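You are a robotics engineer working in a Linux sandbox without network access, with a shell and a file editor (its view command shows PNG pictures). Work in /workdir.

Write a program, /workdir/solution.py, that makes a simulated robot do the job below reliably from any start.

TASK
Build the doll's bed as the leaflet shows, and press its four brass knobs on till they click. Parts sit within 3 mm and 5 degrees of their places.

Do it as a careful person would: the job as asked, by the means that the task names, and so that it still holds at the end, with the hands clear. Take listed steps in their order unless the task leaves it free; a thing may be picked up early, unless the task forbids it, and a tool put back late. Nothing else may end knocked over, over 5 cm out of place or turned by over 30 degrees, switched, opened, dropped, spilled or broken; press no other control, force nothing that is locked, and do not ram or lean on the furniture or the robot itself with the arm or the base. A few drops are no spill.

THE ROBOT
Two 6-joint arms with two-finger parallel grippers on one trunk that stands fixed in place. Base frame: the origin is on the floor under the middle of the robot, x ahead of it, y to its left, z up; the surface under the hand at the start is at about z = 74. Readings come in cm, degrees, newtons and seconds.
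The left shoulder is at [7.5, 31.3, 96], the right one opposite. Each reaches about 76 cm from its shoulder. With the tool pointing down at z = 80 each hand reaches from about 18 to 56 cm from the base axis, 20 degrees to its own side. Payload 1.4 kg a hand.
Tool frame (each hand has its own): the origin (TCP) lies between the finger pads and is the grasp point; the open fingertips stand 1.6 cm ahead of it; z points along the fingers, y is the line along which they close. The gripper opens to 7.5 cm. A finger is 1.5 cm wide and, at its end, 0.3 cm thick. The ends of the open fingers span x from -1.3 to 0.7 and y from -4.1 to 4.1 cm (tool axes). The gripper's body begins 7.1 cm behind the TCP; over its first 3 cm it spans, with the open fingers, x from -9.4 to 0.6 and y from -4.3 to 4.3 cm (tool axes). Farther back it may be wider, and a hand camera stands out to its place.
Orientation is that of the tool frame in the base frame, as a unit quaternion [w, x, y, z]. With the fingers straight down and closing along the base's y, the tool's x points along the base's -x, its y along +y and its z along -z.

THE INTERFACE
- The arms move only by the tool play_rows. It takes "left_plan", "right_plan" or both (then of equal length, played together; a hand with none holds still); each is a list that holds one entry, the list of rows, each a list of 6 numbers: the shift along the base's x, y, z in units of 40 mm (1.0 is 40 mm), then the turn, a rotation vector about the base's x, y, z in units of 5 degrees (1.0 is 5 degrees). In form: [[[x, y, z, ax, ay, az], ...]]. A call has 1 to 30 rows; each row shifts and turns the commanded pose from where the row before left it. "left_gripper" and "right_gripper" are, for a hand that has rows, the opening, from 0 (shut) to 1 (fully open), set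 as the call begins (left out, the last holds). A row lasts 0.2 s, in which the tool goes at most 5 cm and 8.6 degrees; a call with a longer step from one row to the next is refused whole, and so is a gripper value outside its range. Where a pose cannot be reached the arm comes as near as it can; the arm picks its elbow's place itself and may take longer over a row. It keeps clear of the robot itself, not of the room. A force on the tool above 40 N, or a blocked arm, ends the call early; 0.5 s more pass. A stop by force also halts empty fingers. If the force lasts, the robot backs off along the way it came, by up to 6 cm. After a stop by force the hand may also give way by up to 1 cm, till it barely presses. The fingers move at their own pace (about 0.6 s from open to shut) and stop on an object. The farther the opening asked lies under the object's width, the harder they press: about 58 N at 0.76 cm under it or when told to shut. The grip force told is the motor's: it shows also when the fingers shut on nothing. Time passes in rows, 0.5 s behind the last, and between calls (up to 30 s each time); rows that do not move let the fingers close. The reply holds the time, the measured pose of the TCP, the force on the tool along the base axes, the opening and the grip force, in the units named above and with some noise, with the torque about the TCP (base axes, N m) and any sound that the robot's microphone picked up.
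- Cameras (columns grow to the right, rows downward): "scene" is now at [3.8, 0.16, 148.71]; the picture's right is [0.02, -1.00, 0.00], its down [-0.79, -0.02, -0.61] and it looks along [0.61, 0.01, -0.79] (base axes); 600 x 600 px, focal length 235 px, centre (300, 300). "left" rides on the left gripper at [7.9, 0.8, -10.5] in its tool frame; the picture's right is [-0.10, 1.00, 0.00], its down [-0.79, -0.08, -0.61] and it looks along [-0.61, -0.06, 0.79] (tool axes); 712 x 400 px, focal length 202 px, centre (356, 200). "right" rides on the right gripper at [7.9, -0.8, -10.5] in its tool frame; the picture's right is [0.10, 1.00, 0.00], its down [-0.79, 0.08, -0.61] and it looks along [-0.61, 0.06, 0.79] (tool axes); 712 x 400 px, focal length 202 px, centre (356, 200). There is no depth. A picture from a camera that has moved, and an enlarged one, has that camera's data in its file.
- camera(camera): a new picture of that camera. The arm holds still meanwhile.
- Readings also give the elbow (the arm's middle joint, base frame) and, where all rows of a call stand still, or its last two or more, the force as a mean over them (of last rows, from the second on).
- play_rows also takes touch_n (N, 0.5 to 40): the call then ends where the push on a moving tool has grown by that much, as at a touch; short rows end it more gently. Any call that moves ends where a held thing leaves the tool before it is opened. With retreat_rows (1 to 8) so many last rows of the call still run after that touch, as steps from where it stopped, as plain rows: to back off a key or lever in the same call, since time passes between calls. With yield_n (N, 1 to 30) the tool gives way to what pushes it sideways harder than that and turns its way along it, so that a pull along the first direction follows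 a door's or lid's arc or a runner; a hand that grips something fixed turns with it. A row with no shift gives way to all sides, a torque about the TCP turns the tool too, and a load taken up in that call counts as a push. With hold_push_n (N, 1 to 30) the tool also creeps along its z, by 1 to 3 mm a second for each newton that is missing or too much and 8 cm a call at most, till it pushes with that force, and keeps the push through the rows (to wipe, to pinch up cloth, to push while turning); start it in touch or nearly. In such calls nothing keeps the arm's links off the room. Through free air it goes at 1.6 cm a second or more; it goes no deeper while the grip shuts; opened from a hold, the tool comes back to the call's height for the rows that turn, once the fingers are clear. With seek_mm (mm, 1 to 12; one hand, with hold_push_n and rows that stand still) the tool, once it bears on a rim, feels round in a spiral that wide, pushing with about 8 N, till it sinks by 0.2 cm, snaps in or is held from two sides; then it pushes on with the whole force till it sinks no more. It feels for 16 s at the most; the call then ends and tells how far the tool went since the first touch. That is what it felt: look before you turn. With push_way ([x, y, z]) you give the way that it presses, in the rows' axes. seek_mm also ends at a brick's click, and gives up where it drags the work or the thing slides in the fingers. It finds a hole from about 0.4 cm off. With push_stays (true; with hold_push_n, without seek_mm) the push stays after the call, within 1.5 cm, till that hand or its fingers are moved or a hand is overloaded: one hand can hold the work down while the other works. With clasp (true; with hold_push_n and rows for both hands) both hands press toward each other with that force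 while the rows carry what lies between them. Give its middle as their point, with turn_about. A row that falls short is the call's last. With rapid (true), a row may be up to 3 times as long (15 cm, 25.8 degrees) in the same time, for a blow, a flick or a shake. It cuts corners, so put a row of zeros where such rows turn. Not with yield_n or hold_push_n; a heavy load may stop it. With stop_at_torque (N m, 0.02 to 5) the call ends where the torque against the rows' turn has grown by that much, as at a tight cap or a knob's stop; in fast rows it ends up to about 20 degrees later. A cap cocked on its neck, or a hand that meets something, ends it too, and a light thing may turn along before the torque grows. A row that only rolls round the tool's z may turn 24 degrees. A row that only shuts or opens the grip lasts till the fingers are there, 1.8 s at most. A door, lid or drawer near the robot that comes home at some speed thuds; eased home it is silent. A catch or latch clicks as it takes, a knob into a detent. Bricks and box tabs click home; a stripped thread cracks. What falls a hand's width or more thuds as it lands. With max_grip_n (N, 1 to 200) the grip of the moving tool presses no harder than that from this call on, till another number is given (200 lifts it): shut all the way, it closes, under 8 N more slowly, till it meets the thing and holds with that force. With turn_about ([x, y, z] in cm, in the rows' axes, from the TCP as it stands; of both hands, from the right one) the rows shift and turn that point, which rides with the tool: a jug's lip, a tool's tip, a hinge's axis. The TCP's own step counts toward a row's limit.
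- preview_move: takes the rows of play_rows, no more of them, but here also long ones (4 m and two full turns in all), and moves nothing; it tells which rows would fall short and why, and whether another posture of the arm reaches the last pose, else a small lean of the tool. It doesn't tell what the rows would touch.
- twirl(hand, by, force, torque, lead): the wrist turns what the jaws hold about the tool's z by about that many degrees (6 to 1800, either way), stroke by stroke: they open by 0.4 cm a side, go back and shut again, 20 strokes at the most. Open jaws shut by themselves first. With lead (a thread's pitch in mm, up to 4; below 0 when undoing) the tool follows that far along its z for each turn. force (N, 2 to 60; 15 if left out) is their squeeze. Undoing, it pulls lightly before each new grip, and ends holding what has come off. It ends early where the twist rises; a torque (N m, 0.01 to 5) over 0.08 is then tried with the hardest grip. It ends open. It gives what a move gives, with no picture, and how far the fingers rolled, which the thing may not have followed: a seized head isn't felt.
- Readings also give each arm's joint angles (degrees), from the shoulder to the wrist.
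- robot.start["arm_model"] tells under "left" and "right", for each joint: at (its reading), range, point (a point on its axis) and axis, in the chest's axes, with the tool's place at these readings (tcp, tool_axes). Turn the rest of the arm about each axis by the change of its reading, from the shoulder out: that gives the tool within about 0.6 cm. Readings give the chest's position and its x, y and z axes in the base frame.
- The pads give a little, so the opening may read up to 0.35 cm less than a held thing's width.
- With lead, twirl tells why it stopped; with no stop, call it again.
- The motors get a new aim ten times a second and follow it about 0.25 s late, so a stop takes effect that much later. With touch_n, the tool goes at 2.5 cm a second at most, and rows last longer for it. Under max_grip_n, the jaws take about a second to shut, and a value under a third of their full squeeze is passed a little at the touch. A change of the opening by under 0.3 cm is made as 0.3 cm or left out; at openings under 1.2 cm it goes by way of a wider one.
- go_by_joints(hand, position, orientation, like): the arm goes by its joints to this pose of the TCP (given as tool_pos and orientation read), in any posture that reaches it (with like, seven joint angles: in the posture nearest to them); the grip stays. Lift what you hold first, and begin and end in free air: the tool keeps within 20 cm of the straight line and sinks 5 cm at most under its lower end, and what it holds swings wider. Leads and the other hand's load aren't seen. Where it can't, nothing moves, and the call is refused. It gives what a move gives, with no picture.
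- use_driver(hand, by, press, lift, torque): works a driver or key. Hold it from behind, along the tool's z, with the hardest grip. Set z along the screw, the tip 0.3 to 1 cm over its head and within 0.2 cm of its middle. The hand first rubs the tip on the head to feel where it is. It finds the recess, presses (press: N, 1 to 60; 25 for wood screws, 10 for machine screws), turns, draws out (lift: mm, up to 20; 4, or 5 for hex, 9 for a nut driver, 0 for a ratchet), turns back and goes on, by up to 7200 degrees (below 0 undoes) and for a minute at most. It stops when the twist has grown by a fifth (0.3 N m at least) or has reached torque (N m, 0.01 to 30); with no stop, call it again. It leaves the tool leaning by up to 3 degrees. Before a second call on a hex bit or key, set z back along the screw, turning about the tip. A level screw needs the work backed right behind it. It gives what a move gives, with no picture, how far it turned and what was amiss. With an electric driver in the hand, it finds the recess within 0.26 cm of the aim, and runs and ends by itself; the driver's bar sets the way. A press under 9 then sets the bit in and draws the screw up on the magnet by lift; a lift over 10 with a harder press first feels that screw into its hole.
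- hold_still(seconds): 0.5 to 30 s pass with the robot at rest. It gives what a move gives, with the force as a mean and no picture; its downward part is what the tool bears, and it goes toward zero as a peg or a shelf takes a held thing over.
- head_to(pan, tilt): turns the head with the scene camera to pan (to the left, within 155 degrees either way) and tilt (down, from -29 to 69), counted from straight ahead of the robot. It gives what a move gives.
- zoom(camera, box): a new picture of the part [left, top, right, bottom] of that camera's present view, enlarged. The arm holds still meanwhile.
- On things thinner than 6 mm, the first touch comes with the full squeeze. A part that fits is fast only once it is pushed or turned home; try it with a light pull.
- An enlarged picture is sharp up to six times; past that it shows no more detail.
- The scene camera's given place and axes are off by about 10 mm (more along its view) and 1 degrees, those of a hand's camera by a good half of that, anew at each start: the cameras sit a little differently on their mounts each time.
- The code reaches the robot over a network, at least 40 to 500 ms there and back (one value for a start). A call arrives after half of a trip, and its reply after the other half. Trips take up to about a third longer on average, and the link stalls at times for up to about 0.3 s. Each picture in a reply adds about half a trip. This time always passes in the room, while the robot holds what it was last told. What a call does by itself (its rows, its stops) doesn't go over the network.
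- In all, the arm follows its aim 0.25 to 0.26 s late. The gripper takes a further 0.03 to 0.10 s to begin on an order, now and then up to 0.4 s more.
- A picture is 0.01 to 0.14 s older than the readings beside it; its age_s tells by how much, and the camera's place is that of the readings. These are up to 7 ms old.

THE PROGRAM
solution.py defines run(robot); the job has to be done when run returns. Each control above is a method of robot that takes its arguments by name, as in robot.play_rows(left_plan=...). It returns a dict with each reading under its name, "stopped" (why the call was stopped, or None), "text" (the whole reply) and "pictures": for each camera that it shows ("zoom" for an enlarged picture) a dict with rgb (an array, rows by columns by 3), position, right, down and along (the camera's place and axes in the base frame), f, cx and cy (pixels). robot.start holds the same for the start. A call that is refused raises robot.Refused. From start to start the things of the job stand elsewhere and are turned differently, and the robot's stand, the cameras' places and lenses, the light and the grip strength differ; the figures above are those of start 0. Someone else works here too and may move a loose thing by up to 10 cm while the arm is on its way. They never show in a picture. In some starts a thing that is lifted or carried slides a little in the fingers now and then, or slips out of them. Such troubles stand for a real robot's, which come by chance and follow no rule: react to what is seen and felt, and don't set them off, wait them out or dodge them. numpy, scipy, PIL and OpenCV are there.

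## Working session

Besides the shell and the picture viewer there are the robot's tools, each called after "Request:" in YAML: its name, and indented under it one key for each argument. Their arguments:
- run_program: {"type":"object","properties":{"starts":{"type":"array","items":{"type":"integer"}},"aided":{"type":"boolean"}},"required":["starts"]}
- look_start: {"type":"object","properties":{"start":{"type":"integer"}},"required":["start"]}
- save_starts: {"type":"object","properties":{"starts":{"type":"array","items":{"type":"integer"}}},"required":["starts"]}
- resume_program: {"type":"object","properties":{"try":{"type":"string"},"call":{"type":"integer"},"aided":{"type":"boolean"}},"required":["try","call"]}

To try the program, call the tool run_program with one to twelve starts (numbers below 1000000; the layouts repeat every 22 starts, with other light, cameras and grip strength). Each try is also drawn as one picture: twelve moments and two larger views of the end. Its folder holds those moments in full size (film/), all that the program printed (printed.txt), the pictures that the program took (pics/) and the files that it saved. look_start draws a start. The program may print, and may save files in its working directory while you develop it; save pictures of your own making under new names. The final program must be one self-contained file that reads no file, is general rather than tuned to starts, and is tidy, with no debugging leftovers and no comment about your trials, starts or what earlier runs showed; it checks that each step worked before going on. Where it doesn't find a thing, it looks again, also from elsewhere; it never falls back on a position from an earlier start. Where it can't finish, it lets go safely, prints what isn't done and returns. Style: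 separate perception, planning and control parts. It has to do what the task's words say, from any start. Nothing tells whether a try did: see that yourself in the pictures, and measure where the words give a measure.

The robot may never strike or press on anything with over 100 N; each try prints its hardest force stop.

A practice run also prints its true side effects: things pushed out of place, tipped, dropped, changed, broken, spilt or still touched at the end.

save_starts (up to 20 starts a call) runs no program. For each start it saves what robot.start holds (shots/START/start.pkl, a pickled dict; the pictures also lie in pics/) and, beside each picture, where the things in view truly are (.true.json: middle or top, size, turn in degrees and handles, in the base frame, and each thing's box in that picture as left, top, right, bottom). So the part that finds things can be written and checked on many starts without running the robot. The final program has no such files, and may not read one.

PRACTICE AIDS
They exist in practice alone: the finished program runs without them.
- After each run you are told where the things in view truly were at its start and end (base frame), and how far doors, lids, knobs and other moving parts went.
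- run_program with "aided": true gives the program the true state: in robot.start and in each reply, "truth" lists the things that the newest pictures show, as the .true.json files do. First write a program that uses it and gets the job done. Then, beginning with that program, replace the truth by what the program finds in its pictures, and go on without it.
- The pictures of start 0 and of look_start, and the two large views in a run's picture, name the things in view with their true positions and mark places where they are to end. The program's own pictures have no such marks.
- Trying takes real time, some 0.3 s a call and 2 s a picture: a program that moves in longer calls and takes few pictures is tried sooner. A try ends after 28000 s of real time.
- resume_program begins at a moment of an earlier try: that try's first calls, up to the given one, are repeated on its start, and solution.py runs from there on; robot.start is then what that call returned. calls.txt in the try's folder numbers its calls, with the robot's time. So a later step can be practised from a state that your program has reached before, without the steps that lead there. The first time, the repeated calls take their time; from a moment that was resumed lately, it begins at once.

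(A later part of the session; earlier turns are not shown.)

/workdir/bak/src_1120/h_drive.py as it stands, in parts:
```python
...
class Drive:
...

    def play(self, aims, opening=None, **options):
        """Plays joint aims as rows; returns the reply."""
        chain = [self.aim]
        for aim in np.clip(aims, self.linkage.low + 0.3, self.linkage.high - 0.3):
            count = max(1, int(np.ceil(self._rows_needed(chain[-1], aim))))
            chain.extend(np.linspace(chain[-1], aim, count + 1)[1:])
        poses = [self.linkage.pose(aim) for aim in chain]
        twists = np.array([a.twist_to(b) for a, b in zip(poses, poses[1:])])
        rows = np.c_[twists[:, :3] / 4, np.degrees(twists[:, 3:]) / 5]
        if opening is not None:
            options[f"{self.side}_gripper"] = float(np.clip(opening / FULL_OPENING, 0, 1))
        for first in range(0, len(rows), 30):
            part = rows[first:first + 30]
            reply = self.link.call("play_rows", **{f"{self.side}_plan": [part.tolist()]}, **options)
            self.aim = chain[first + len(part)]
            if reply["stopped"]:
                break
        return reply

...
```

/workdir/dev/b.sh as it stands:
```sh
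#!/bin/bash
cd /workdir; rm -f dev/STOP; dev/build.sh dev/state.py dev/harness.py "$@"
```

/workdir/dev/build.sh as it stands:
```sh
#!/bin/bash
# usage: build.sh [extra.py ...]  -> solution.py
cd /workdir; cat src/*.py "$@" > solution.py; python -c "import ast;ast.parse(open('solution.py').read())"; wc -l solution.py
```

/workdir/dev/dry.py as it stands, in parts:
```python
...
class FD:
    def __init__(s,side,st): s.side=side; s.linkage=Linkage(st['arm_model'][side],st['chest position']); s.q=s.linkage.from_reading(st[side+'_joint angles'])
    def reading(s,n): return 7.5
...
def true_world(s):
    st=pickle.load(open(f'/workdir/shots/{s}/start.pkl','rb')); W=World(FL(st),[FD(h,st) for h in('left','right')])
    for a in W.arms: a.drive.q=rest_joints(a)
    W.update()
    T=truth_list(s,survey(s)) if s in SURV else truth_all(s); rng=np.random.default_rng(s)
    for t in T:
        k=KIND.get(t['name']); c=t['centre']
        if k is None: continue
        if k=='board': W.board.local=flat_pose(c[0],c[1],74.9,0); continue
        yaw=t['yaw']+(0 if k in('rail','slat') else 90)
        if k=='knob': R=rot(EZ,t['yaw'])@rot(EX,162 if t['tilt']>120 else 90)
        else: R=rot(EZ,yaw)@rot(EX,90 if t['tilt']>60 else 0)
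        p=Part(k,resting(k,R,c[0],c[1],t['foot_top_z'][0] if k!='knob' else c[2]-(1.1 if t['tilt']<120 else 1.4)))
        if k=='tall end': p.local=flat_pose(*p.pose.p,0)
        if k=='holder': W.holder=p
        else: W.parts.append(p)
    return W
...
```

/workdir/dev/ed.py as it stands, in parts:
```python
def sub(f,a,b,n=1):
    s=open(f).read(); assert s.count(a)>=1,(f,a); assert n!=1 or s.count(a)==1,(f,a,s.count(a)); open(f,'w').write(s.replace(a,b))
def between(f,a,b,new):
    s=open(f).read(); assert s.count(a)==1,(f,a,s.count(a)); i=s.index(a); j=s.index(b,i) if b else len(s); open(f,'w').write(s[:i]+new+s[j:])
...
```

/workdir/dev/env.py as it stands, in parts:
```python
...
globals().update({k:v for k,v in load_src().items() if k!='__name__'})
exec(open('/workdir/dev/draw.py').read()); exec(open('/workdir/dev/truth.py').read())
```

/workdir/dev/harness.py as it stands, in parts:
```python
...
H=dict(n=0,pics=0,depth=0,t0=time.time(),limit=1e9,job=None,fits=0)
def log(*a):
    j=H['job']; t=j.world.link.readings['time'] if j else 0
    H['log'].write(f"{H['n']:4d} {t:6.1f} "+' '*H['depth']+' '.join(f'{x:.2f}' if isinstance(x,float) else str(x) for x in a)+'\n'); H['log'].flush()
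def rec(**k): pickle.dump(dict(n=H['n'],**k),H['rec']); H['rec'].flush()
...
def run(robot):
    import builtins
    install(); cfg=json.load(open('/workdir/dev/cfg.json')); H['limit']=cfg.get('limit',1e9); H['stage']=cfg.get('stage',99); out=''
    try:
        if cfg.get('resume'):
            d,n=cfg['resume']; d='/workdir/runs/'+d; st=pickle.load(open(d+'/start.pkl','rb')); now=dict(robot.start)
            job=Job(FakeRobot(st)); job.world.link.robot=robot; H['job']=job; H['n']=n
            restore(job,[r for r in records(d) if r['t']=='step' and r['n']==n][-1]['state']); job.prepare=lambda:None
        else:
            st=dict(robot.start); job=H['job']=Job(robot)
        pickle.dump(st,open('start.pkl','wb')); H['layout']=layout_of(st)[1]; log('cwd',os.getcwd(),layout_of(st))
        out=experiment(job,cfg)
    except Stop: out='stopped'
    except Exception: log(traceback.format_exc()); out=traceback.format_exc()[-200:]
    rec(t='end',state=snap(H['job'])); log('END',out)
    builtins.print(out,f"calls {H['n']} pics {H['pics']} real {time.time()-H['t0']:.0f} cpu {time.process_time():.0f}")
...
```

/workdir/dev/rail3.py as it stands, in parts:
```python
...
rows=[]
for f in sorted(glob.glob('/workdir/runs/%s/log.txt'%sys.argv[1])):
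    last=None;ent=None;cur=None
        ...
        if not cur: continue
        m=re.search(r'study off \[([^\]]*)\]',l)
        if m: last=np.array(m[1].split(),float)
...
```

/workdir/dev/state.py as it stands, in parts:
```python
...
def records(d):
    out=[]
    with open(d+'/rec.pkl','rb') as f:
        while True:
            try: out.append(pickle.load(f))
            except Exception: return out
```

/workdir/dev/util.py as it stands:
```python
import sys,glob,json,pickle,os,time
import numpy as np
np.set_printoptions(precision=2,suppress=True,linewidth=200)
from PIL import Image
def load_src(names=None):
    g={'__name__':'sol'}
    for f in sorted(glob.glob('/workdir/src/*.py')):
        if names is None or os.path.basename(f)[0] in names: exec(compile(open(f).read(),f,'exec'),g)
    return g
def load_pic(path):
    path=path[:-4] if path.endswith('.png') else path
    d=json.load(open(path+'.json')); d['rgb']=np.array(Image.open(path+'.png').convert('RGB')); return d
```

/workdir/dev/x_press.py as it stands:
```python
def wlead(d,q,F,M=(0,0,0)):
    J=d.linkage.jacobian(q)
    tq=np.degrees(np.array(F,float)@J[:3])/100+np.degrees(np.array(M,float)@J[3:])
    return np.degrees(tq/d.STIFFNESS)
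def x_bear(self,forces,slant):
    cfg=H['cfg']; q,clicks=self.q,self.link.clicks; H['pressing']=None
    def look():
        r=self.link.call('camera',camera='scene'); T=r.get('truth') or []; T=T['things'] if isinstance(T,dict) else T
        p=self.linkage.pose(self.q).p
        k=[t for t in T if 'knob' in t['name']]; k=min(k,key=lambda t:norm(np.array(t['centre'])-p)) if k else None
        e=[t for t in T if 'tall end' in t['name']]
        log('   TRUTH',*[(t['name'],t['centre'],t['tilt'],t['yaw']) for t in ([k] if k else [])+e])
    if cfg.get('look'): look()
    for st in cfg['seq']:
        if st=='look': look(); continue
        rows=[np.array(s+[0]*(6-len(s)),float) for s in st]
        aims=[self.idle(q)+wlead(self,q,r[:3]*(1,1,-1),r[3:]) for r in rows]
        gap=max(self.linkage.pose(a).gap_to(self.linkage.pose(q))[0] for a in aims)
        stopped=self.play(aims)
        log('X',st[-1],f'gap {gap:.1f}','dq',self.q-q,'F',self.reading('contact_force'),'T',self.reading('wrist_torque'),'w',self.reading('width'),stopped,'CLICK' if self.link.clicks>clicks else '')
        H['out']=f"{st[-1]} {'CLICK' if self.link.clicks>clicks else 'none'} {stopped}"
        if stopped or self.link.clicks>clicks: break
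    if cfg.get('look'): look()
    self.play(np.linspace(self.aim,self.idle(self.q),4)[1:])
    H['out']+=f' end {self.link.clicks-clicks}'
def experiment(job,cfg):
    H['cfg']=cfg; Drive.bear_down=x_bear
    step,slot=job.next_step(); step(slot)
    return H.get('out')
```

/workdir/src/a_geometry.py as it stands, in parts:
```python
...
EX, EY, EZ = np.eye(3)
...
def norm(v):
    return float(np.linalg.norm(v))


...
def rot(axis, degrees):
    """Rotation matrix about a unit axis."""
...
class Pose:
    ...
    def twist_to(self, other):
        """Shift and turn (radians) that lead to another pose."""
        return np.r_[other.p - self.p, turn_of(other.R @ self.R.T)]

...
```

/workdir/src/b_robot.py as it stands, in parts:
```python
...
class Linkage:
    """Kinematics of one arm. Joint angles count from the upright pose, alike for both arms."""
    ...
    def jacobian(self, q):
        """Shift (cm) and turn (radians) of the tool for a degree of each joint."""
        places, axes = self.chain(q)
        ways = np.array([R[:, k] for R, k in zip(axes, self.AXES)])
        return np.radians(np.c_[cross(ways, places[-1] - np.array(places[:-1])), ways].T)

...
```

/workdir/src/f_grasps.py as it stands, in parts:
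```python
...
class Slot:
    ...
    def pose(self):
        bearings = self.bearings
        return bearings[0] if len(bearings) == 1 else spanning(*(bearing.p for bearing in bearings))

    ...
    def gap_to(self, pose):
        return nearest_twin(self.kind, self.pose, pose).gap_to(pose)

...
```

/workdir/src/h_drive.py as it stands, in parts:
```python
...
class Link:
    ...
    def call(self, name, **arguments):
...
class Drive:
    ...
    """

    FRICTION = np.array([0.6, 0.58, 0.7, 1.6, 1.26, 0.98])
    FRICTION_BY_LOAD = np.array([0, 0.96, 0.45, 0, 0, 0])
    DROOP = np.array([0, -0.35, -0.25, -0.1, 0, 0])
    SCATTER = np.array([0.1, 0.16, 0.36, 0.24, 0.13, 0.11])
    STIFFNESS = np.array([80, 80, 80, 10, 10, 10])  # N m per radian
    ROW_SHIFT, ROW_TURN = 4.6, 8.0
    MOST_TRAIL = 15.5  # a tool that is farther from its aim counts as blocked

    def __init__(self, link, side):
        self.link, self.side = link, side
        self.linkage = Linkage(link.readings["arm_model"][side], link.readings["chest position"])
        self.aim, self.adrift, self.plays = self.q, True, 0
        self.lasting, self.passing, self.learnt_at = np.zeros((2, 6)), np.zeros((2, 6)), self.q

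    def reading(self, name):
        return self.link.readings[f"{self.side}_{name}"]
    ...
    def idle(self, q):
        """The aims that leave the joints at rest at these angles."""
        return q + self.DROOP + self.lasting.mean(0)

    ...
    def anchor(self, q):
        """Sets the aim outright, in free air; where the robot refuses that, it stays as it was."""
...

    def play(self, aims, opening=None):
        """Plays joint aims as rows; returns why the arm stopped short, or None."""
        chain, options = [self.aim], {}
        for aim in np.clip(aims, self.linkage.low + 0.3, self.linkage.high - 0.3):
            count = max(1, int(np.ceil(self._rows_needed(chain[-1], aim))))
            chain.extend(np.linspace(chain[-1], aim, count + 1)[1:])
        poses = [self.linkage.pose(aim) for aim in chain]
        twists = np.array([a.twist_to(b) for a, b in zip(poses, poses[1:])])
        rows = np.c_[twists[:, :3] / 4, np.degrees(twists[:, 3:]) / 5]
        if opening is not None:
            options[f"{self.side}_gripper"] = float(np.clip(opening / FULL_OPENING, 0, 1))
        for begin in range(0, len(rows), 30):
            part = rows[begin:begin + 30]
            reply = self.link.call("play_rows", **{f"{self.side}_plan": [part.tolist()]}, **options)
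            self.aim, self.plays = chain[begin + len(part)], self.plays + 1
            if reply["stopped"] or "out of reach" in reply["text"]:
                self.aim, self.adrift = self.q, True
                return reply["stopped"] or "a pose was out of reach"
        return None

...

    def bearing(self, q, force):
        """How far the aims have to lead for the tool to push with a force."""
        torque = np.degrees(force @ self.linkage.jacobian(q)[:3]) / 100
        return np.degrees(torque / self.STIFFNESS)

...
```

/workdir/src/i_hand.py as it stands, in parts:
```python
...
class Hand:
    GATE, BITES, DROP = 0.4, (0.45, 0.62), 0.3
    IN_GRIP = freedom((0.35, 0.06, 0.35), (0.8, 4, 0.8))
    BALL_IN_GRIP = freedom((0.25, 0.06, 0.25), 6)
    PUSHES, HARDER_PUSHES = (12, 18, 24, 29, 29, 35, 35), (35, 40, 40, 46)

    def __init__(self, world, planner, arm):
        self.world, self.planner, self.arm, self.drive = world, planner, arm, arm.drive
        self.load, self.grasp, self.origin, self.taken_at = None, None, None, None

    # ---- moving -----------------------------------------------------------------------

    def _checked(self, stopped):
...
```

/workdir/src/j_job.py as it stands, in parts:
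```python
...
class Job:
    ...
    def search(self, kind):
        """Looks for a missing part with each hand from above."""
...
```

```bash
cd /workdir; cat dev/env.py | head -30; cat > /tmp/b2.py <<'EOF'
import sys,glob,re,pickle
sys.path.insert(0,'/workdir/dev')
from env import *
import numpy as np
np.set_printoptions(precision=1,suppress=True,linewidth=200)
def records(d):
    out=[]
    with open(d+'/rec.pkl','rb') as f:
        while True:
            try: out.append(pickle.load(f))
            except Exception: return out
rows=[]
for d in sorted(glob.glob('/workdir/runs/02[67]_*')):
    L=open(d+'/log.txt').read().split('\n'); R=[r for r in records(d) if r['t']=='move']
    st=pickle.load(open(d+'/start.pkl','rb'))
    prev=None;n=None;blocked=False
    for l in L:
        t=l.split()
        if len(t)<3: continue
        if t[2]=='PRESS': side=t[-3]; lk=Linkage(st['arm_model'][side],st['chest position']); prev=None
        if t[2]=='newtons': n=float(t[3])
        if t[2]=='!!' and 'blocked' in l: blocked=re.search(r'row (\d+)',l).group(1)
        if t[2]=='bear' and n:
            a=[np.array(x.replace(',',' ').split(),float) for x in re.findall(r'\[([^\]]*)\]',l)]
            q0=[r for r in R if r['n']<=int(t[0]) and r['side']==side][-1]['q']
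            if blocked and prev:
                lead=(prev[1]+prev[2])*n/prev[0]-prev[2]; q=q0+prev[2]
            else: lead=a[0]; q=q0+a[1]; prev=(n,a[0],a[1])
            g=lk.pose(q+lead).gap_to(lk.pose(q))
            rows.append((bool(blocked),g[0],g[1],norm(lead),np.abs(lead).max(),lead,d[-11:],blocked,n,q)); n=None; blocked=False
for r in sorted(rows,key=lambda r:-r[1])[:400]:
    if r[0]: print('B',r[7],r[6],r[8],f'{r[1]:.1f} {r[2]:.1f} {r[3]:.1f} {r[4]:.1f}',r[5],r[9])
U=[r for r in rows if not r[0]]
for k in (1,2,3,4):
    for r in sorted(U,key=lambda r:-r[k])[:24:6]: print('ok',k,r[6],r[8],f'{r[1]:.1f} {r[2]:.1f} {r[3]:.1f} {r[4]:.1f}',r[5],r[9])
pickle.dump(rows,open('/tmp/rows.pkl','wb'))
EOF
python /tmp/b2.py; python - <<'EOF'
import pickle,numpy as np
st=pickle.load(open('/workdir/runs/027_start67/start.pkl','rb')); print(st['arm_model']['left']['range'],st['arm_model']['left']['point'])
EOF
```

```text
import os; os.environ['OMP_NUM_THREADS']=os.environ['OPENBLAS_NUM_THREADS']='1'
from util import *
globals().update({k:v for k,v in load_src().items() if k!='__name__'})
exec(open('/workdir/dev/draw.py').read()); exec(open('/workdir/dev/truth.py').read())
B 2 026_start63 35.0 16.2 29.3 17.0 10.9 [-0.1 10.9  8.2 10.2 -0.8 -0.1] [19.  50.7 55.5 52.3  4.9 13.2]
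B 2 026_start56 29.0 16.1 30.9 19.1 14.3 [ 0.2 10.2  6.2 14.3  4.  -0.1] [-30.6  44.8  57.7  47.9 -17.  -26.6]
B 2 026_start62 35.0 15.6 28.4 16.5 10.9 [-0.  10.9  7.9  9.6 -0.  -0.4] [22.8 51.8 51.1 56.7  5.3 19.4]
B 2 026_start62 35.0 15.3 28.0 16.6 11.5 [-0.1 11.5  6.5  9.9  0.6 -0.5] [22.6 51.8 51.  57.1  4.4 20.1]
B 2 026_start60 35.0 14.7 28.5 16.9 11.0 [-0.2 11.   7.  10.4 -3.   0.1] [34.6 47.2 51.9 61.2 14.  32.4]
B 2 026_start60 35.0 14.7 28.2 16.9 11.5 [-0.  11.5  6.5 10.  -3.6  0.1] [34.8 48.1 49.3 63.5 15.4 34.3]
B 2 026_start60 35.0 14.6 27.9 16.6 11.0 [-0.1 11.   7.   9.7 -3.5  0.2] [34.8 48.  50.2 62.9 15.1 33.8]
B 2 026_start60 35.0 14.4 27.7 16.7 11.1 [-0.2 11.1  6.4 10.1 -3.4  0.2] [34.8 48.2 50.2 62.8 14.7 33.1]
B 2 026_start60 35.0 14.4 27.3 16.4 11.2 [-0.1 11.2  6.6  9.3 -3.5  0.3] [34.8 49.  48.3 64.4 15.3 33.9]
B 2 027_start68 23.0 13.3 26.2 16.0 12.8 [ 0.4  7.9  5.4 12.8  0.9  0.6] [-27.   43.6  59.7  48.  -13.3 -26. ]
B 2 027_start68 24.0 13.3 25.1 15.2 11.3 [ 0.1  8.2  5.4 11.3  2.6  0. ] [-27.7  43.1  61.1  46.7 -14.4 -26.6]
B 2 027_start60 33.0 13.3 22.2 13.8 10.9 [-0.2 10.9  5.8  5.5 -3.   0.6] [34.8 47.8 49.9 61.9 13.7 29.7]
B 2 027_start68 22.0 13.1 25.9 16.1 13.0 [-0.1  7.6  5.2 13.   2.1  0.3] [-27.2  44.   59.   48.4 -12.7 -26.2]
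B 2 027_start67 35.0 13.1 21.6 13.7 11.4 [ 0.1 11.4  5.7  4.4 -2.2  0.6] [14.5 51.9 51.4 62.4  6.6  8.9]
B 2 027_start68 34.0 13.0 23.2 13.8 10.2 [ 0.  10.2  6.7  6.2  1.6 -0.5] [10.3 47.9 56.4 59.  -0.  11.9]
B 2 027_start60 33.0 13.0 22.5 13.6 10.5 [-0.5 10.5  5.8  6.1 -1.9  0.2] [34.6 47.7 50.5 62.6 16.2 34.8]
ok 1 026_start62 30.0 14.4 27.0 15.9 11.3 [-0.2  8.8  6.8 11.3 -0.5 -0.4] [23.7 46.  63.1 46.6  6.9 20.1]
ok 1 026_start53 29.0 13.9 25.8 15.5 10.9 [-0.1  9.2  5.7 10.9 -1.9  0.1] [22.6 45.7 63.9 46.4  9.2 18.3]
ok 1 026_start56 24.0 13.4 25.3 15.6 11.8 [ 0.2  8.4  5.  11.8  3.3 -0.1] [-30.6  44.8  57.7  47.9 -17.  -26.6]
ok 1 027_start68 26.0 13.2 23.8 14.5 9.4 [-0.3  8.8  5.3  9.4  3.8 -0.5] [-27.3  44.   59.6  48.  -12.8 -26. ]
ok 2 026_start62 30.0 14.4 27.0 15.9 11.3 [-0.2  8.8  6.8 11.3 -0.5 -0.4] [23.7 46.  63.1 46.6  6.9 20.1]
ok 2 027_start63 25.0 12.8 26.4 16.1 12.7 [ 0.1  7.9  5.7 12.7  1.7  0.3] [-21.9  42.   59.6  53.4 -10.8 -25.4]
ok 2 027_start63 25.0 12.8 26.3 16.0 12.6 [ 0.1  7.9  5.8 12.6  1.7  0.3] [-21.9  42.1  59.5  53.5 -10.8 -25.5]
ok 2 027_start67 23.0 13.0 26.3 16.6 13.4 [ 0.1  7.7  5.  13.4  3.5 -0.2] [-28.4  41.5  62.6  47.3 -18.  -23.8]
ok 3 027_start67 23.0 13.0 26.3 16.6 13.4 [ 0.1  7.7  5.  13.4  3.5 -0.2] [-28.4  41.5  62.6  47.3 -18.  -23.8]
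ok 3 027_start67 23.0 13.0 26.3 16.6 13.4 [ 0.1  7.7  5.  13.4  3.5 -0.2] [-28.4  41.5  62.6  47.3 -18.  -23.8]
ok 3 027_start67 23.0 13.0 25.9 16.1 13.0 [ 0.6  7.9  5.  13.   1.8  0. ] [-28.   41.5  63.   46.8 -17.3 -23. ]
ok 3 027_start63 25.0 12.8 26.4 16.1 12.7 [ 0.1  7.9  5.7 12.7  1.7  0.3] [-21.9  42.   59.6  53.4 -10.8 -25.4]
ok 4 027_start67 23.0 13.0 26.3 16.6 13.4 [ 0.1  7.7  5.  13.4  3.5 -0.2] [-28.4  41.5  62.6  47.3 -18.  -23.8]
ok 4 027_start67 23.0 13.0 26.3 16.6 13.4 [ 0.1  7.7  5.  13.4  3.5 -0.2] [-28.4  41.5  62.6  47.3 -18.  -23.8]
ok 4 027_start67 23.0 13.0 25.9 16.1 13.0 [ 0.6  7.9  4.9 13.   1.8  0.1] [-27.9  41.4  63.   46.8 -17.3 -23.1]
ok 4 027_start63 25.0 12.8 26.4 16.1 12.7 [ 0.1  7.9  5.7 12.7  1.7  0.3] [-21.9  42.   59.6  53.4 -10.8 -25.4]
[[-148.0, 173.0], [-88.0, 118.0], [0.0, 0.0], [2.0, 175.0], [-88.0, 88.0], [2.0, 178.0], [-118.0, 118.0]] [[6.0, 30.0, -4.09], [7.7, 31.06, 0.0], [7.7, 31.06, 0.0], [9.79, 32.37, 26.28], [30.84, 45.57, 30.66], [34.28, 47.72, 23.32], [30.95, 45.7, 19.73]]
```

```bash
cd /workdir; python - <<'EOF'
import re
s=open('dev/x_press.py').read()
s=s.replace("""        if st=='look': look(); continue
""","""        if st=='look': look(); continue
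        if isinstance(st,dict):
            st=dict(st); to=st.pop('to',None); n=st.pop('rows',10); rows=np.zeros((n,6))
            if to:
                m=st.pop('over',3); r=np.array(to+[0]*(6-len(to)),float); aim=self.idle(q)+wlead(self,q,r[:3]*(1,1,-1),r[3:])
                P=[self.linkage.pose(a) for a in np.linspace(self.aim,aim,m+1)]; tw=np.array([a.twist_to(b) for a,b in zip(P,P[1:])])
                rows[:m]=np.c_[tw[:,:3]/4,np.degrees(tw[:,3:])/5]; self.aim=aim
            r=self.link.call('play_rows',**{f'{self.side}_plan':[rows.tolist()]},**st); stopped=r['stopped']
            log('X',st,to,'dq',self.q-q,'F',self.reading('contact_force'),'T',self.reading('wrist_torque'),'w',self.reading('width'),stopped,'CLICK' if self.link.clicks>clicks else '')
            H['out']=f"{'CLICK' if self.link.clicks>clicks else 'none'} {stopped}"
            if stopped or self.link.clicks>clicks: self.aim=self.q; break
            if 'hold_push_n' in st and not st.get('push_stays'): self.aim=self.q
            continue
""")
open('dev/x_press.py','w').write(s)
import json
seq=[[[0,0,12]]*2,[[0,0,20]]*2,dict(hold_push_n=30,push_way=[0,0,-1],rows=20),dict(rows=2)]
json.dump(dict(resume=['027_start67',752],seq=seq,look=1,limit=5000),open('/workdir/dev/cfg.json','w'))
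EOF
dev/b.sh dev/x_press.py
cat > dev/xl.sh <<'EOF'
cd /workdir; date; d=$(ls -dt runs/* | head -1); grep -E " X |TRUTH|!!|END" $d/log.txt | cut -c1-${1:-330}
EOF
```

```text
3351 solution.py
```

Request:
resume_program:
  try: "027_start67"
  call: 752
  aided: true

```text
start 67: the program ran to its end; ended at 973 s after 21 calls; force stops 0; side effects: none; picture: runs/029_start67/film.png
truly, at the start (base frame, cm): short bed end middle [60.4, -25.1, 81.5], turned -85.0 degrees; side rail middle [52.5, 15.5, 76.4], turned 0.0 degrees; side rail middle [52.5, 20.2, 76.4], turned 0.0 degrees; bed slat middle [37.3, 31.8, 75.6], turned -112.0 degrees; bed slat middle [44.7, 31.0, 75.6], turned -90.0 degrees; bed slat middle [49.9, 31.0, 75.6], turned -90.0 degrees; bed slat middle [55.1, 31.0, 75.6], turned -90.0 degrees; bed slat middle [67.7, 29.1, 75.6], turned 85.0 degrees; tall heart panel middle [53.5, -41.0, 81.0], turned -90.0 degrees; short heart panel middle [53.5, -36.0, 78.5], turned -90.0 degrees; bed knob middle [41.4, -14.7, 76.0], turned 25.0 degrees; bed knob middle [34.4, -41.1, 75.1], turned 84.0 degrees; bed knob middle [56.9, -16.8, 76.0], turned 53.0 degrees; bed knob middle [44.5, -28.5, 76.0], turned 48.0 degrees; panel holder middle [53.5, -38.5, 76.3], turned -90.0 degrees
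truly, at the end (base frame, cm): short bed end middle [46.5, -18.3, 81.5], turned -92.0 degrees; side rail middle [40.9, -4.6, 80.9], turned -91.0 degrees; side rail middle [52.5, -5.1, 80.9], turned 89.0 degrees; bed slat middle [46.9, 4.7, 82.0], turned 178.0 degrees; bed slat middle [46.8, 0.0, 82.0], turned 178.0 degrees; bed slat middle [46.6, -14.5, 82.0], turned 178.0 degrees; bed slat middle [46.7, -9.7, 82.0], turned 178.0 degrees; bed slat middle [46.8, -4.8, 82.0], turned -2.0 degrees; tall heart panel middle [46.9, 8.7, 87.9], turned -92.0 degrees; short heart panel middle [46.4, -18.3, 85.4], turned -92.0 degrees; bed knob middle [37.8, -31.5, 76.0], turned 92.0 degrees; bed knob middle [34.4, -41.1, 75.1], turned 84.0 degrees; bed knob middle [55.5, 8.4, 92.8], turned -163.0 degrees; bed knob middle [44.6, -28.6, 76.0], turned -41.0 degrees; tall bed end middle [47.0, 8.7, 83.5], turned -92.0 degrees; green felt board middle [54.0, -5.0, 74.4], turned -90.0 degrees
CLICK stopped in row 20 (left hand): the arm was blocked (hand on something outside); the commanded pose is now the measured one end 1 calls 773 pics 10 real 53 cpu 3
```

```bash
bash /workdir/dev/xl.sh
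```

```text
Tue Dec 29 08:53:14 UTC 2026
 762  960.5      TRUTH ('bed knob', [54.8, 8.4, 92.9], 1, -163.0)
 763  961.8   X [0, 0, 12] gap 7.0 dq [-0.09  0.27  0.08  0.3   0.43 -0.01] F [-2.5, 1.2, 8.5] T [0.2, 0.04, -0.01] w 2.03 None 
 764  963.0   X [0, 0, 20] gap 11.6 dq [-0.15  0.44  0.18  0.58  0.56  0.06] F [1.2, -0.2, 17.3] T [0.03, -0.05, -0.05] w 2.03 None 
 765  968.0   !! play_rows stopped in row 20 (left hand): the arm was blocked (hand on something outside); the commanded pose is now the measured one heard: snap | stopped in row 20 (left hand): the arm was blocked (hand on something outside); the commanded pose is now the measured one
 765  968.0   X {'hold_push_n': 30, 'push_way': [0, 0, -1]} None dq [  0.4    0.8    3.16 -11.44  -2.27   0.58] F [-1.4, 0.9, 3.5] T [0.04, 0.06, 0.0] w 2.03 stopped in row 20 (left hand): the arm was blocked (hand on something outside); the commanded pose is now the measured one CLICK
 766  968.0      TRUTH ('bed knob', [58.0, 8.3, 92.8], 8, -163.0)
 773  972.1 END CLICK stopped in row 20 (left hand): the arm was blocked (hand on something outside); the commanded pose is now the measured one end 1
```

```bash
cd /workdir; cat > dev/press2.py <<'EOF'
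import sys,glob,re,pickle
sys.path.insert(0,'/workdir/dev')
from env import *
import numpy as np
def records(d):
    out=[]
    with open(d+'/rec.pkl','rb') as f:
        while True:
            try: out.append(pickle.load(f))
            except Exception: return out
for d in sorted(sum([glob.glob('/workdir/runs/'+p) for p in sys.argv[1:]],[])):
    L=open(d+'/log.txt').read().split('\n'); R=[r for r in records(d) if r['t']=='move']
    st=pickle.load(open(d+'/start.pkl','rb')); cur=None
    for l in L:
        t=l.split()
        if len(t)<3: continue
        if t[2]=='----' and t[3]=='press': name=t[4]+' '+t[8]
        if t[2]=='PRESS': side=t[-3]; lk=Linkage(st['arm_model'][side],st['chest position']); cur=[f"{d[-2:]} {name} {side[0]}{t[-1]}"]; n=None; ev=''; last=None
        elif cur is None: continue
        elif t[2]=='newtons': n=t[3]
        elif t[2]=='!!': ev+=''.join(k[0].upper() for k in('snap','pop','thud','blocked','force') if k in l)
        elif t[2]=='bear':
            a=[np.array(x.replace(',',' ').split(),float) for x in re.findall(r'\[([^\]]*)\]',l)]
            q0=[r for r in R if r['n']<=int(t[0]) and r['side']==side][-1]['q']
            P=lk.pose(q0); k=P((-0.3,0,0.5)); P1=lk.pose(q0+a[1]); dp=(P1((-0.3,0,0.5))-k)*10; w=np.degrees(P.twist_to(P1)[3:])
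            if n!=last or ev or not n: cur.append(f"{n or 'off'}:({dp[0]:.0f},{dp[1]:.0f},{dp[2]:.0f}|{w[0]:.1f},{w[1]:.1f}){ev}")
            last=n; n=None; ev=''
        elif t[2] in('PRESSED','SETBACK'): print(*cur[:1],*cur[2:],ev); cur=None
EOF
python dev/press2.py 027_start20 027_start21 027_start60 027_start63 027_start68; grep -n "KNOB\|PEG\|POST_TOP\|PANELS\b" src/b_models.py
```

```text
20 far tall l21 18:(-1,-1,-3|0.2,0.5) 24:(-2,0,-5|0.3,0.9) 29:(-4,1,-9|0.7,1.5) 35:(-5,1,-13|0.8,2.0) off:(-0,-1,-1|-0.0,0.1) 
20 far tall l20 18:(-0,0,-3|0.1,0.3) 24:(-0,0,-4|0.3,0.4) 29:(-2,1,-7|0.5,0.8) 35:(-2,1,-12|0.7,1.4) off:(1,-0,-1|-0.0,-0.1) 
20 far tall l20 18:(-2,2,-4|0.6,0.8) 24:(-4,3,-6|1.0,1.2) 29:(-4,4,-8|1.2,1.5) 34:(-5,5,-13|1.5,2.1) off:(-0,1,-1|0.3,0.1) 
20 far tall l20 18:(-2,-2,-4|0.1,0.6) 24:(-4,-1,-6|0.3,1.1) 29:(-5,-1,-9|0.5,1.6)S off:(-0,-2,-0|-0.0,0.0)P 
20 far tall l19 18:(-0,2,-3|0.5,0.3) 24:(-0,3,-5|0.6,0.4) 29:(-1,3,-9|1.0,1.0)S off:(0,1,-2|0.4,0.1) 
20 far short r14 18:(-1,-0,-3|-0.2,0.4) 24:(-1,-1,-4|-0.2,0.5) 29:(-3,-1,-7|-0.4,1.0)S off:(0,-0,-2|-0.0,0.1) 
20 near tall l9 18:(0,1,-2|0.5,0.1) 24:(0,1,-3|0.6,0.0)S off:(0,0,-1|0.2,-0.0) 
20 near short r10 18:(-0,-0,-1|-0.3,0.1) 24:(-0,-1,-2|-0.3,0.1) 29:(-1,-1,-4|-0.5,0.5) 35:(-3,-2,-7|-0.8,1.0)S off:(-0,0,-1|-0.1,-0.1) 
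21 far tall l27 18:(-3,-0,-5|0.3,0.9) 24:(-4,0,-8|0.4,1.5) 28:(-5,-0,-10|0.5,1.7) off:(-1,-1,-1|-0.0,0.1) 
21 far tall l26 18:(-2,-1,-5|0.2,0.7) 24:(-3,-1,-7|0.4,1.0) 29:(-5,-0,-13|0.7,1.9) 31:(-5,1,-16|0.8,2.2) off:(-1,-1,-2|0.2,0.2)S 
21 far short r21 18:(-2,-0,-4|-0.1,0.8) 24:(-5,-0,-7|-0.2,1.5) 29:(-5,-0,-9|-0.2,1.7)S off:(-1,0,-2|0.1,0.1) 
21 near tall l10 18:(0,2,-2|0.3,0.2) 24:(-1,1,-4|0.4,0.3) 29:(-2,2,-6|0.6,0.6) 35:(-2,2,-11|0.9,1.1)S off:(0,-1,-2|-0.0,-0.1) 
21 near short r10 18:(-1,-0,-2|-0.2,0.3) 24:(-1,-0,-4|-0.1,0.5)S off:(0,-1,-1|0.0,0.2) 
60 far tall r28 18:(-3,-0,-4|-0.3,0.9) 24:(-5,-1,-8|-0.6,1.5) 29:(-6,-1,-12|-0.9,1.9) off:(-1,1,-1|-0.0,0.1) 
60 far tall r27 18:(-2,1,-4|-0.0,0.6) 24:(-3,2,-6|-0.2,0.9) 29:(-4,1,-8|-0.4,1.2) 33:(-1,1,-1|0.0,0.1)B off:(-1,2,-1|0.1,0.1) 
60 far tall r26 18:(-4,2,-5|-0.1,1.0) 24:(-6,2,-7|-0.3,1.4) 28:(-7,2,-10|-0.5,1.8) off:(-1,2,-1|0.2,0.2) 
60 far tall r26 18:(-2,-2,-4|-0.6,0.7) 24:(-3,-3,-7|-0.9,1.2) 29:(-4,-4,-12|-1.4,1.7) 31:(-4,-4,-14|-1.6,1.8) off:(1,-2,-1|-0.4,0.1) 
60 far tall r26 18:(-3,2,-4|0.0,0.8) 24:(-4,1,-6|-0.2,1.0) 29:(-5,1,-8|-0.4,1.4) 33:(-6,1,-14|-0.7,2.0) off:(-1,0,-1|-0.0,0.0) 
60 far tall r27 18:(-3,-1,-5|-0.4,1.1) 24:(-5,-1,-8|-0.6,1.5) 28:(-5,-1,-11|-0.8,2.0) off:(-0,1,-1|0.0,0.2) 
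60 far tall r26 18:(-1,-1,-4|-0.2,0.6) 24:(-2,-2,-7|-0.4,1.0) 29:(-3,-3,-11|-0.8,1.6) 33:(0,-1,-1|0.0,0.2)B off:(1,-1,-1|0.1,0.1) 
60 far short r9 18:(-0,-0,-3|0.1,0.3) 24:(-1,-0,-4|0.1,0.4) 29:(-2,0,-6|0.1,0.7)S off:(0,1,-2|0.0,-0.0) 
60 near tall l16 18:(-2,2,-4|0.4,0.7) 24:(-2,2,-5|0.6,1.0) 29:(-4,3,-11|1.4,1.7) 35:(-4,3,-14|1.7,1.9)S off:(-0,-1,-2|0.3,0.4) 
60 near short r11 18:(-1,0,-1|-0.0,0.2) 24:(-1,0,-2|0.1,0.3) 29:(-3,0,-4|0.0,0.8) 35:(-4,0,-6|-0.1,1.3) off:(-0,1,-1|-0.0,0.0) 
60 near short r10 18:(0,0,-1|0.0,0.0) 24:(0,0,-2|0.1,0.1) 29:(0,0,-3|-0.0,0.3) 35:(-2,0,-7|-0.0,0.9)S off:(0,0,-1|0.0,-0.1)P S
63 far tall l26 18:(-2,1,-6|0.3,1.0) 24:(-4,2,-9|0.5,1.6) 28:(-5,2,-10|0.5,1.9) off:(-0,1,-1|0.1,0.2) 
63 far tall l26 18:(-2,-0,-5|0.3,1.2) 24:(-3,-1,-7|0.4,1.5) 29:(-4,0,-10|0.6,2.0) 30:(-4,-0,-15|0.8,2.4) off:(-0,-1,-2|0.2,0.4) 
63 far tall l26 18:(-3,2,-6|0.6,1.0) 24:(-4,3,-9|0.9,1.5) 25:(-4,4,-10|0.9,1.7) off:(0,2,-1|0.3,0.1) 
63 far tall l27 18:(-4,-3,-6|0.1,1.1) 24:(-6,-3,-9|0.2,1.7) 27:(-6,-3,-11|0.3,2.1) off:(-1,-3,-1|-0.1,0.3) 
63 far tall l27 18:(-2,2,-5|0.6,1.0) 24:(-3,2,-8|0.8,1.4) 29:(-4,3,-11|1.1,1.7) off:(1,2,-1|0.4,0.1) 
63 far tall l27 18:(-4,-1,-6|0.4,1.4) 24:(-6,-1,-9|0.5,1.9) 25:(-6,-0,-10|0.6,2.0) off:(-1,-1,-1|0.1,0.4) 
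63 far tall l27 18:(-3,-2,-5|-0.0,0.9) 24:(-3,-2,-7|0.1,1.2) 29:(-5,-2,-13|0.4,2.2) off:(0,-2,-1|-0.1,0.1) 
63 far short r20 18:(-2,-1,-3|-0.3,0.5) 24:(-3,-1,-6|-0.5,0.8)S off:(-0,0,-1|-0.1,0.0) 
63 near tall l11 18:(-1,-0,-2|0.4,0.2) 24:(-1,1,-4|0.5,0.4) 29:(-2,2,-6|0.7,0.7) 35:(-3,2,-11|1.1,1.3)S off:(0,0,-2|0.3,0.0) 
63 near short r10 18:(-0,-1,-2|-0.2,0.1) 24:(-0,-1,-3|-0.3,0.3)S off:(0,-0,-2|0.0,0.1) 
68 far tall l35 18:(-3,1,-5|0.5,0.9) 24:(-0,0,-1|0.1,0.1)B off:(-0,0,-1|0.1,0.0) 
68 far tall l34 18:(-2,2,-5|0.4,0.7) 24:(-4,2,-8|0.8,1.3) 27:(-4,3,-9|0.9,1.5) off:(0,1,-1|0.2,-0.1) 
68 far tall l34 18:(-2,5,-5|0.9,1.0) 23:(1,3,-2|0.4,0.1)B off:(1,3,-0|0.3,-0.1) 
68 far tall l34 18:(-4,-1,-5|0.6,1.0) 24:(-6,-0,-8|0.8,1.5) off:(-1,-1,-1|0.2,0.0) 
68 far tall l34 18:(-2,3,-5|0.7,0.8) 24:(-3,4,-8|1.0,1.3) 26:(-3,5,-9|1.1,1.4) off:(1,2,-1|0.3,-0.1) 
68 far tall l34 18:(-3,2,-5|0.6,1.1) 22:(-0,1,-2|0.2,0.3)B off:(-0,1,-1|0.1,0.2) 
68 far tall l34 18:(-3,-0,-5|0.3,0.9) 24:(-6,-0,-8|0.6,1.5) 26:(-6,-0,-9|0.7,1.6) off:(-0,-2,-1|0.2,-0.1) 
68 far short r15 18:(-2,-2,-6|-0.3,0.9) 24:(-3,-2,-8|-0.4,1.2) 29:(-3,-2,-10|-0.5,1.6) 34:(-0,-1,-2|-0.2,0.4)B off:(0,-1,-1|-0.2,0.3) 
68 far short r15 18:(-0,-1,-5|-0.1,0.4) 24:(-1,-1,-6|-0.3,0.5) 29:(-2,-1,-9|-0.4,0.9) 35:(-2,-1,-16|-0.6,1.6) 35:(-2,-1,-17|-0.6,1.6)S off:(0,0,-2|-0.1,0.0) 
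68 near tall l15 18:(-0,1,-2|0.6,0.3) 24:(-0,2,-3|0.7,0.3) 29:(-2,3,-8|1.3,0.9) 35:(-2,3,-9|1.4,1.2) off:(-0,1,-1|0.3,0.3) 
68 near tall l10 18:(1,1,-2|0.4,-0.1) 24:(0,0,-4|0.5,-0.1)S off:(0,0,-1|0.2,-0.2) 
11:PEG_X, PEG_HEIGHT, KNOB_MIDDLE = 8.55, 0.7, 1.7
12:KNOB_BULK = np.array([0, 0, -0.3])
14:POST_TOP = {"tall": 16.56, "short": 12.56}
15:PANELS = {"tall panel": (8.9, 11.1, 3.95), "short panel": (4.9, 6.08, 1.45)}  # shoulder, top, heart's tip
32:            lathe([(0.3, top), (0.3, top + 0.55), (0.19, top + PEG_HEIGHT)], 16) + (PEG_X, 0, 0)]
73:    return Solid([lathe(profile, 32) - (0, 0, KNOB_MIDDLE) for profile in (base, ball)],
74:                 ring(0.33, -KNOB_MIDDLE, -EZ) + ring(0.803, 2.603 - KNOB_MIDDLE, EZ, 32), sharp=60)
90:SOLIDS = {"tall end": end_solid(POST_TOP["tall"]), "short end": end_solid(POST_TOP["short"]),
92:          **{kind: panel_solid(*heights) for kind, heights in PANELS.items()},
```

```bash
cd /workdir; python - <<'EOF'
import json
seq=[[[0,0,12]]*2,[[0,0,20]]*2,dict(hold_push_n=24,push_way=[0,0,-1],rows=6,to=[0,0,28],over=2),dict(rows=2)]
json.dump(dict(resume=['027_start67',752],seq=seq,look=1,limit=5000),open('/workdir/dev/cfg.json','w'))
EOF
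```

```text
(no output)
```

Request:
resume_program:
  try: "027_start67"
  call: 752
  aided: true

```text
start 67: the program ran to its end; ended at 969 s after 18 calls; force stops 1, the hardest at 40 N; side effects: none; picture: runs/030_start67/film.png
truly, at the start (base frame, cm): short bed end middle [60.4, -25.1, 81.5], turned -85.0 degrees; side rail middle [52.5, 15.5, 76.4], turned 0.0 degrees; side rail middle [52.5, 20.2, 76.4], turned 0.0 degrees; bed slat middle [37.3, 31.8, 75.6], turned -112.0 degrees; bed slat middle [44.7, 31.0, 75.6], turned -90.0 degrees; bed slat middle [49.9, 31.0, 75.6], turned -90.0 degrees; bed slat middle [55.1, 31.0, 75.6], turned -90.0 degrees; bed slat middle [67.7, 29.1, 75.6], turned 85.0 degrees; tall heart panel middle [53.5, -41.0, 81.0], turned -90.0 degrees; short heart panel middle [53.5, -36.0, 78.5], turned -90.0 degrees; bed knob middle [41.4, -14.7, 76.0], turned 25.0 degrees; bed knob middle [34.4, -41.1, 75.1], turned 84.0 degrees; bed knob middle [56.9, -16.8, 76.0], turned 53.0 degrees; bed knob middle [44.5, -28.5, 76.0], turned 48.0 degrees; panel holder middle [53.5, -38.5, 76.3], turned -90.0 degrees
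truly, at the end (base frame, cm): short bed end middle [46.3, -18.8, 81.5], turned -89.0 degrees; side rail middle [40.5, -5.4, 80.9], turned -90.0 degrees; side rail middle [52.1, -5.2, 80.9], turned 90.0 degrees; bed slat middle [46.2, 4.3, 82.0], turned -179.0 degrees; bed slat middle [46.2, -0.5, 82.0], turned -179.0 degrees; bed slat middle [46.3, -14.9, 82.0], turned -179.0 degrees; bed slat middle [46.2, -10.1, 82.0], turned -179.0 degrees; bed slat middle [46.2, -5.3, 82.0], turned 1.0 degrees; tall heart panel middle [46.2, 8.2, 88.0], turned -89.0 degrees; short heart panel middle [46.4, -18.8, 85.4], turned -90.0 degrees; bed knob middle [37.8, -31.5, 76.0], turned 92.0 degrees; bed knob middle [34.4, -41.1, 75.1], turned 84.0 degrees; bed knob middle [54.8, 8.4, 92.9], turned -166.0 degrees; bed knob middle [44.6, -28.6, 76.0], turned -41.0 degrees; tall bed end middle [46.3, 8.2, 83.5], turned -89.0 degrees; green felt board middle [54.0, -5.0, 74.4], turned -90.0 degrees
")
<run_path>.Setback: the arm stopped: stopped in row 1 (left hand): the force on the tool passed its limit at 40 N (the readings are from after the stop); the commanded pose is now the measured one
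 calls 770 pics 6 real 42 cpu 2
```

```bash
bash /workdir/dev/xl.sh
```

```text
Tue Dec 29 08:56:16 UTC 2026
 763  961.6      TRUTH ('bed knob', [54.8, 8.5, 93.0], 1, -164.0)
 764  962.9   X [0, 0, 12] gap 7.0 dq [-0.08  0.25  0.07  0.3   0.46 -0.02] F [-3.5, 2.6, 6.6] T [0.15, 0.01, 0.01] w 2.03 None 
 765  964.0   X [0, 0, 20] gap 11.6 dq [-0.14  0.42  0.2   0.51  0.85 -0.03] F [-0.3, -0.3, 16.9] T [0.04, -0.03, -0.07] w 2.03 None 
 766  965.8   X {'hold_push_n': 24, 'push_way': [0, 0, -1]} [0, 0, 28] dq [-0.2   1.17  0.7   0.42  0.97 -0.  ] F [4.5, -2.5, 27.3] T [0.03, -0.03, -0.03] w 2.03 None 
 767  966.8   X {} None dq [-0.2   1.17  0.7   0.42  0.97 -0.  ] F [5.9, -3.5, 27.3] T [-0.03, -0.05, -0.06] w 2.03 None 
 768  966.8      TRUTH ('bed knob', [54.8, 8.4, 92.9], 1, -165.0)
 770  969.0     !! play_rows stopped in row 1 (left hand): the force on the tool passed its limit at 40 N (the readings are from after the stop); the commanded pose is now the measured one stopped in row 1 (left hand): the force on the tool passed its limit at 40 N (the readings are from after the stop); the commanded pose is no
 770  969.0 END ")
```

```bash
cd /workdir; python - <<'EOF'
s=open('dev/x_press.py').read()
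s=s.replace("""            if stopped or self.link.clicks>clicks: self.aim=self.q; break
            if 'hold_push_n' in st and not st.get('push_stays'): self.aim=self.q
""","""            if stopped: self.aim=self.q
            if stopped or self.link.clicks>clicks: break
""")
s=s.replace("""    self.play(np.linspace(self.aim,self.idle(self.q),4)[1:])
""","""    P=[self.linkage.pose(a) for a in np.linspace(self.aim,self.idle(self.q),6)]; tw=np.array([a.twist_to(b) for a,b in zip(P,P[1:])])
    rows=np.c_[tw[:,:3]/4,np.degrees(tw[:,3:])/5].tolist()+[[0]*6]*cfg.get('tail',5)
    r=self.link.call('play_rows',**{f'{self.side}_plan':[rows]},hold_push_n=1,push_way=[0,0,-1]); self.aim=self.idle(self.q); self.adrift=True
    log('X off dq',self.q-q,'F',self.reading('contact_force'),'T',self.reading('wrist_torque'),r['stopped'])
    if cfg.get('look'): look()
""")
s=s.replace("log('X',st,to,","log('X',st.get('hold_push_n'),to,")
open('dev/x_press.py','w').write(s)
import json
hp=lambda n,to,rows=3: dict(hold_push_n=n,push_way=[0,0,-1],rows=rows,to=to,over=2)
seq=[[[0,0,12]]*2,[[0,0,20]]*2,hp(22,[0,0,26])]
for ax,a in ((5,.6),(3,.6),(4,.6)):
    for s in (1,-1,0):
        v=[0,0,26,0,0,0]; v[ax]=s*a; seq.append(hp(22,v))
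seq+=[hp(26,[0,0,30]),hp(30,[0,0,35]),'look']
json.dump(dict(resume=['027_start67',752],seq=seq,look=1,limit=5000),open('/workdir/dev/cfg.json','w'))
EOF
dev/b.sh dev/x_press.py
```

```text
3355 solution.py
```

Request:
resume_program:
  try: "027_start67"
  call: 752
  aided: true

```text
start 67: the program ran to its end; ended at 977 s after 28 calls; force stops 0; side effects: none; picture: runs/031_start67/film.png
truly, at the start (base frame, cm): short bed end middle [60.4, -25.1, 81.5], turned -85.0 degrees; side rail middle [52.5, 15.5, 76.4], turned 0.0 degrees; side rail middle [52.5, 20.2, 76.4], turned 0.0 degrees; bed slat middle [37.3, 31.8, 75.6], turned -112.0 degrees; bed slat middle [44.7, 31.0, 75.6], turned -90.0 degrees; bed slat middle [49.9, 31.0, 75.6], turned -90.0 degrees; bed slat middle [55.1, 31.0, 75.6], turned -90.0 degrees; bed slat middle [67.7, 29.1, 75.6], turned 85.0 degrees; tall heart panel middle [53.5, -41.0, 81.0], turned -90.0 degrees; short heart panel middle [53.5, -36.0, 78.5], turned -90.0 degrees; bed knob middle [41.4, -14.7, 76.0], turned 25.0 degrees; bed knob middle [34.4, -41.1, 75.1], turned 84.0 degrees; bed knob middle [56.9, -16.8, 76.0], turned 53.0 degrees; bed knob middle [44.5, -28.5, 76.0], turned 48.0 degrees; panel holder middle [53.5, -38.5, 76.3], turned -90.0 degrees
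truly, at the end (base frame, cm): short bed end middle [46.3, -18.8, 81.5], turned -90.0 degrees; side rail middle [40.5, -5.4, 80.9], turned -90.0 degrees; side rail middle [52.1, -5.2, 80.9], turned 90.0 degrees; bed slat middle [46.2, 4.3, 82.0], turned -179.0 degrees; bed slat middle [46.2, -0.5, 82.0], turned -179.0 degrees; bed slat middle [46.3, -14.9, 82.0], turned -180.0 degrees; bed slat middle [46.2, -10.1, 82.0], turned -179.0 degrees; bed slat middle [46.2, -5.3, 82.0], turned 1.0 degrees; tall heart panel middle [46.2, 8.2, 87.9], turned -89.0 degrees; short heart panel middle [46.4, -18.8, 85.4], turned -90.0 degrees; bed knob middle [37.8, -31.5, 76.0], turned 92.0 degrees; bed knob middle [34.4, -41.1, 75.1], turned 84.0 degrees; bed knob middle [54.8, 8.3, 92.8], turned -163.0 degrees; bed knob middle [44.6, -28.6, 76.0], turned -41.0 degrees; tall bed end middle [46.3, 8.2, 83.5], turned -89.0 degrees; green felt board middle [54.0, -5.0, 74.4], turned -90.0 degrees
CLICK None end 1 calls 780 pics 11 real 62 cpu 3
```

```bash
bash /workdir/dev/xl.sh 220
```

```text
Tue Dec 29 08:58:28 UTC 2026
 763  961.5      TRUTH ('bed knob', [54.8, 8.4, 92.9], 1, -163.0)
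 764  962.8   X [0, 0, 12] gap 7.0 dq [-0.1   0.25  0.12  0.31  0.49  0.01] F [-3.0, 1.5, 8.5] T [0.18, 0.04, 0.0] w 2.03 None 
 765  964.0   X [0, 0, 20] gap 11.6 dq [-0.18  0.39  0.26  0.57  0.59  0.09] F [1.5, -0.6, 16.6] T [0.07, 0.03, -0.04] w 2.03 None 
 766  965.2   X 22 [0, 0, 26] dq [-0.22  0.83  0.61  0.61  0.69  0.1 ] F [-2.8, 1.8, 22.2] T [-0.02, -0.13, -0.04] w 2.03 None 
 767  966.4   X 22 [0, 0, 26, 0, 0, 0.6] dq [-0.08  0.71  0.7   0.6   0.2  -2.33] F [2.3, -2.1, 25.1] T [-0.16, -0.12, -0.12] w 2.03 None 
 768  967.5   X 22 [0, 0, 26, 0, 0, -0.6] dq [-0.37  0.93  0.7   0.27  1.28  1.39] F [-1.1, -0.6, 23.7] T [0.02, -0.1, 0.1] w 2.03 None 
 769  968.7   X 22 [0, 0, 26, 0, 0, 0.0] dq [-0.18  0.98  0.69  0.31  1.2   0.88] F [-0.6, 0.9, 24.2] T [-0.17, -0.15, -0.14] w 2.03 None 
 770  969.9   X 22 [0, 0, 26, 0.6, 0, 0] dq [-0.22  1.06  0.71  0.36  0.6   0.92] F [1.9, -1.8, 24.1] T [-0.22, -0.14, -0.05] w 2.03 None 
 771  971.1   !! play_rows None heard: snap
 771  971.1   X 22 [0, 0, 26, -0.6, 0, 0] dq [-0.09  0.69  0.92  0.15  1.36 -0.71] F [1.4, -0.7, 25.3] T [0.24, -0.14, -0.04] w 2.03 None CLICK
 772  971.1      TRUTH ('bed knob', [54.8, 8.3, 92.8], 0, -163.0)
 773  973.8   X off dq [-0.03  0.09  0.22 -0.19  0.79 -0.68] F [2.4, -1.1, 2.5] T [0.16, 0.04, 0.02] None
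 774  973.8      TRUTH ('bed knob', [54.8, 8.4, 92.8], 0, -163.0)
 780  976.6 END CLICK None end 1
```

```bash
cd /workdir; python - <<'EOF'
import sys; sys.path.insert(0,'dev')
from ed import *
between(H,"    def bearing(self, q, force):",None,'''    def bearing(self, q, force, torque):
        """The aims with which the tool, held at these angles, exerts a force and a torque."""
        torques = np.degrees(np.r_[force / 100, torque] @ self.linkage.jacobian(q))
        return self.idle(q) + np.degrees(torques / self.STIFFNESS)

    def bear_down(self, forces, rocking):
        """Pushes down with one force after another till a click is heard, then eases off.

        A push that is a little askew jams, so the tool rocks all round with a torque meanwhile.
        """
        q, clicks = self.q, self.link.clicks
        torques = [rocking * rot(EZ, 60 * k) @ (1, 0, 0.6 * (-1) ** k) for k in range(6)] + [np.zeros(3)]
        stopped = self.play([self.bearing(q, -forces[0] * EZ, torques[-1])])
        for newtons in forces:
            if stopped or self.link.clicks > clicks:
                break
            aims = [self.bearing(q, -self.OVER_FRICTION * newtons * EZ, torque) for torque in torques]
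            stopped = self.play(np.repeat(aims, 2, 0), hold_push_n=newtons, push_way=[0, 0, -1])
            stopped = stopped or self.reading("contact_force")[2] < newtons - 13  # the robot has dropped the aim
        self.anchor(self.idle(self.q))
''')
sub(H,'''    def play(self, aims, opening=None):
        """Plays joint aims as rows; returns why the arm stopped short, or None."""
        chain, options = [self.aim], {}''','''    def play(self, aims, opening=None, **options):
        """Plays joint aims as rows; returns why the arm stopped short, or None."""
        chain = [self.aim]''')
sub(H,"    MOST_TRAIL = 15.5  # a tool that is farther from its aim counts as blocked\n","    OVER_FRICTION = 1.15\n")
sub(D if False else 'src/i_hand.py' if False else [v for k,v in globals().items() if isinstance(v,str) and v.endswith('i_hand.py')][0],"PUSHES, HARDER_PUSHES = (12, 18, 24, 29, 29, 35, 35), (35, 40, 40, 46)","PUSHES, ROCKING = (15, 20, 25, 30, 30), 0.6")
EOF
cat dev/ed.py | head -20; git diff --stat 2>/dev/null; diff -r src bak/src_0800 | head -80
```

```text
def sub(f,a,b,n=1):
    s=open(f).read(); assert s.count(a)>=1,(f,a); assert n!=1 or s.count(a)==1,(f,a,s.count(a)); open(f,'w').write(s.replace(a,b))
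def between(f,a,b,new):
    s=open(f).read(); assert s.count(a)==1,(f,a,s.count(a)); i=s.index(a); j=s.index(b,i) if b else len(s); open(f,'w').write(s[:i]+new+s[j:])
A,M,B,F,D,W,G,P,R,H,J=[f'/workdir/src/{n}.py' for n in 'a_geometry b_models b_robot c_fit d_find e_world f_grasps g_plan h_drive i_hand j_job'.split()]Traceback (most recent call last):
  File "<stdin>", line 3, in <module>
  File "/workdir/dev/ed.py", line 4, in between
    s=open(f).read(); assert s.count(a)==1,(f,a,s.count(a)); i=s.index(a); j=s.index(b,i) if b else len(s); open(f,'w').write(s[:i]+new+s[j:])
                             ^^^^^^^^^^^^^
AssertionError: ('/workdir/src/i_hand.py', '    def bearing(self, q, force):', 0)
```

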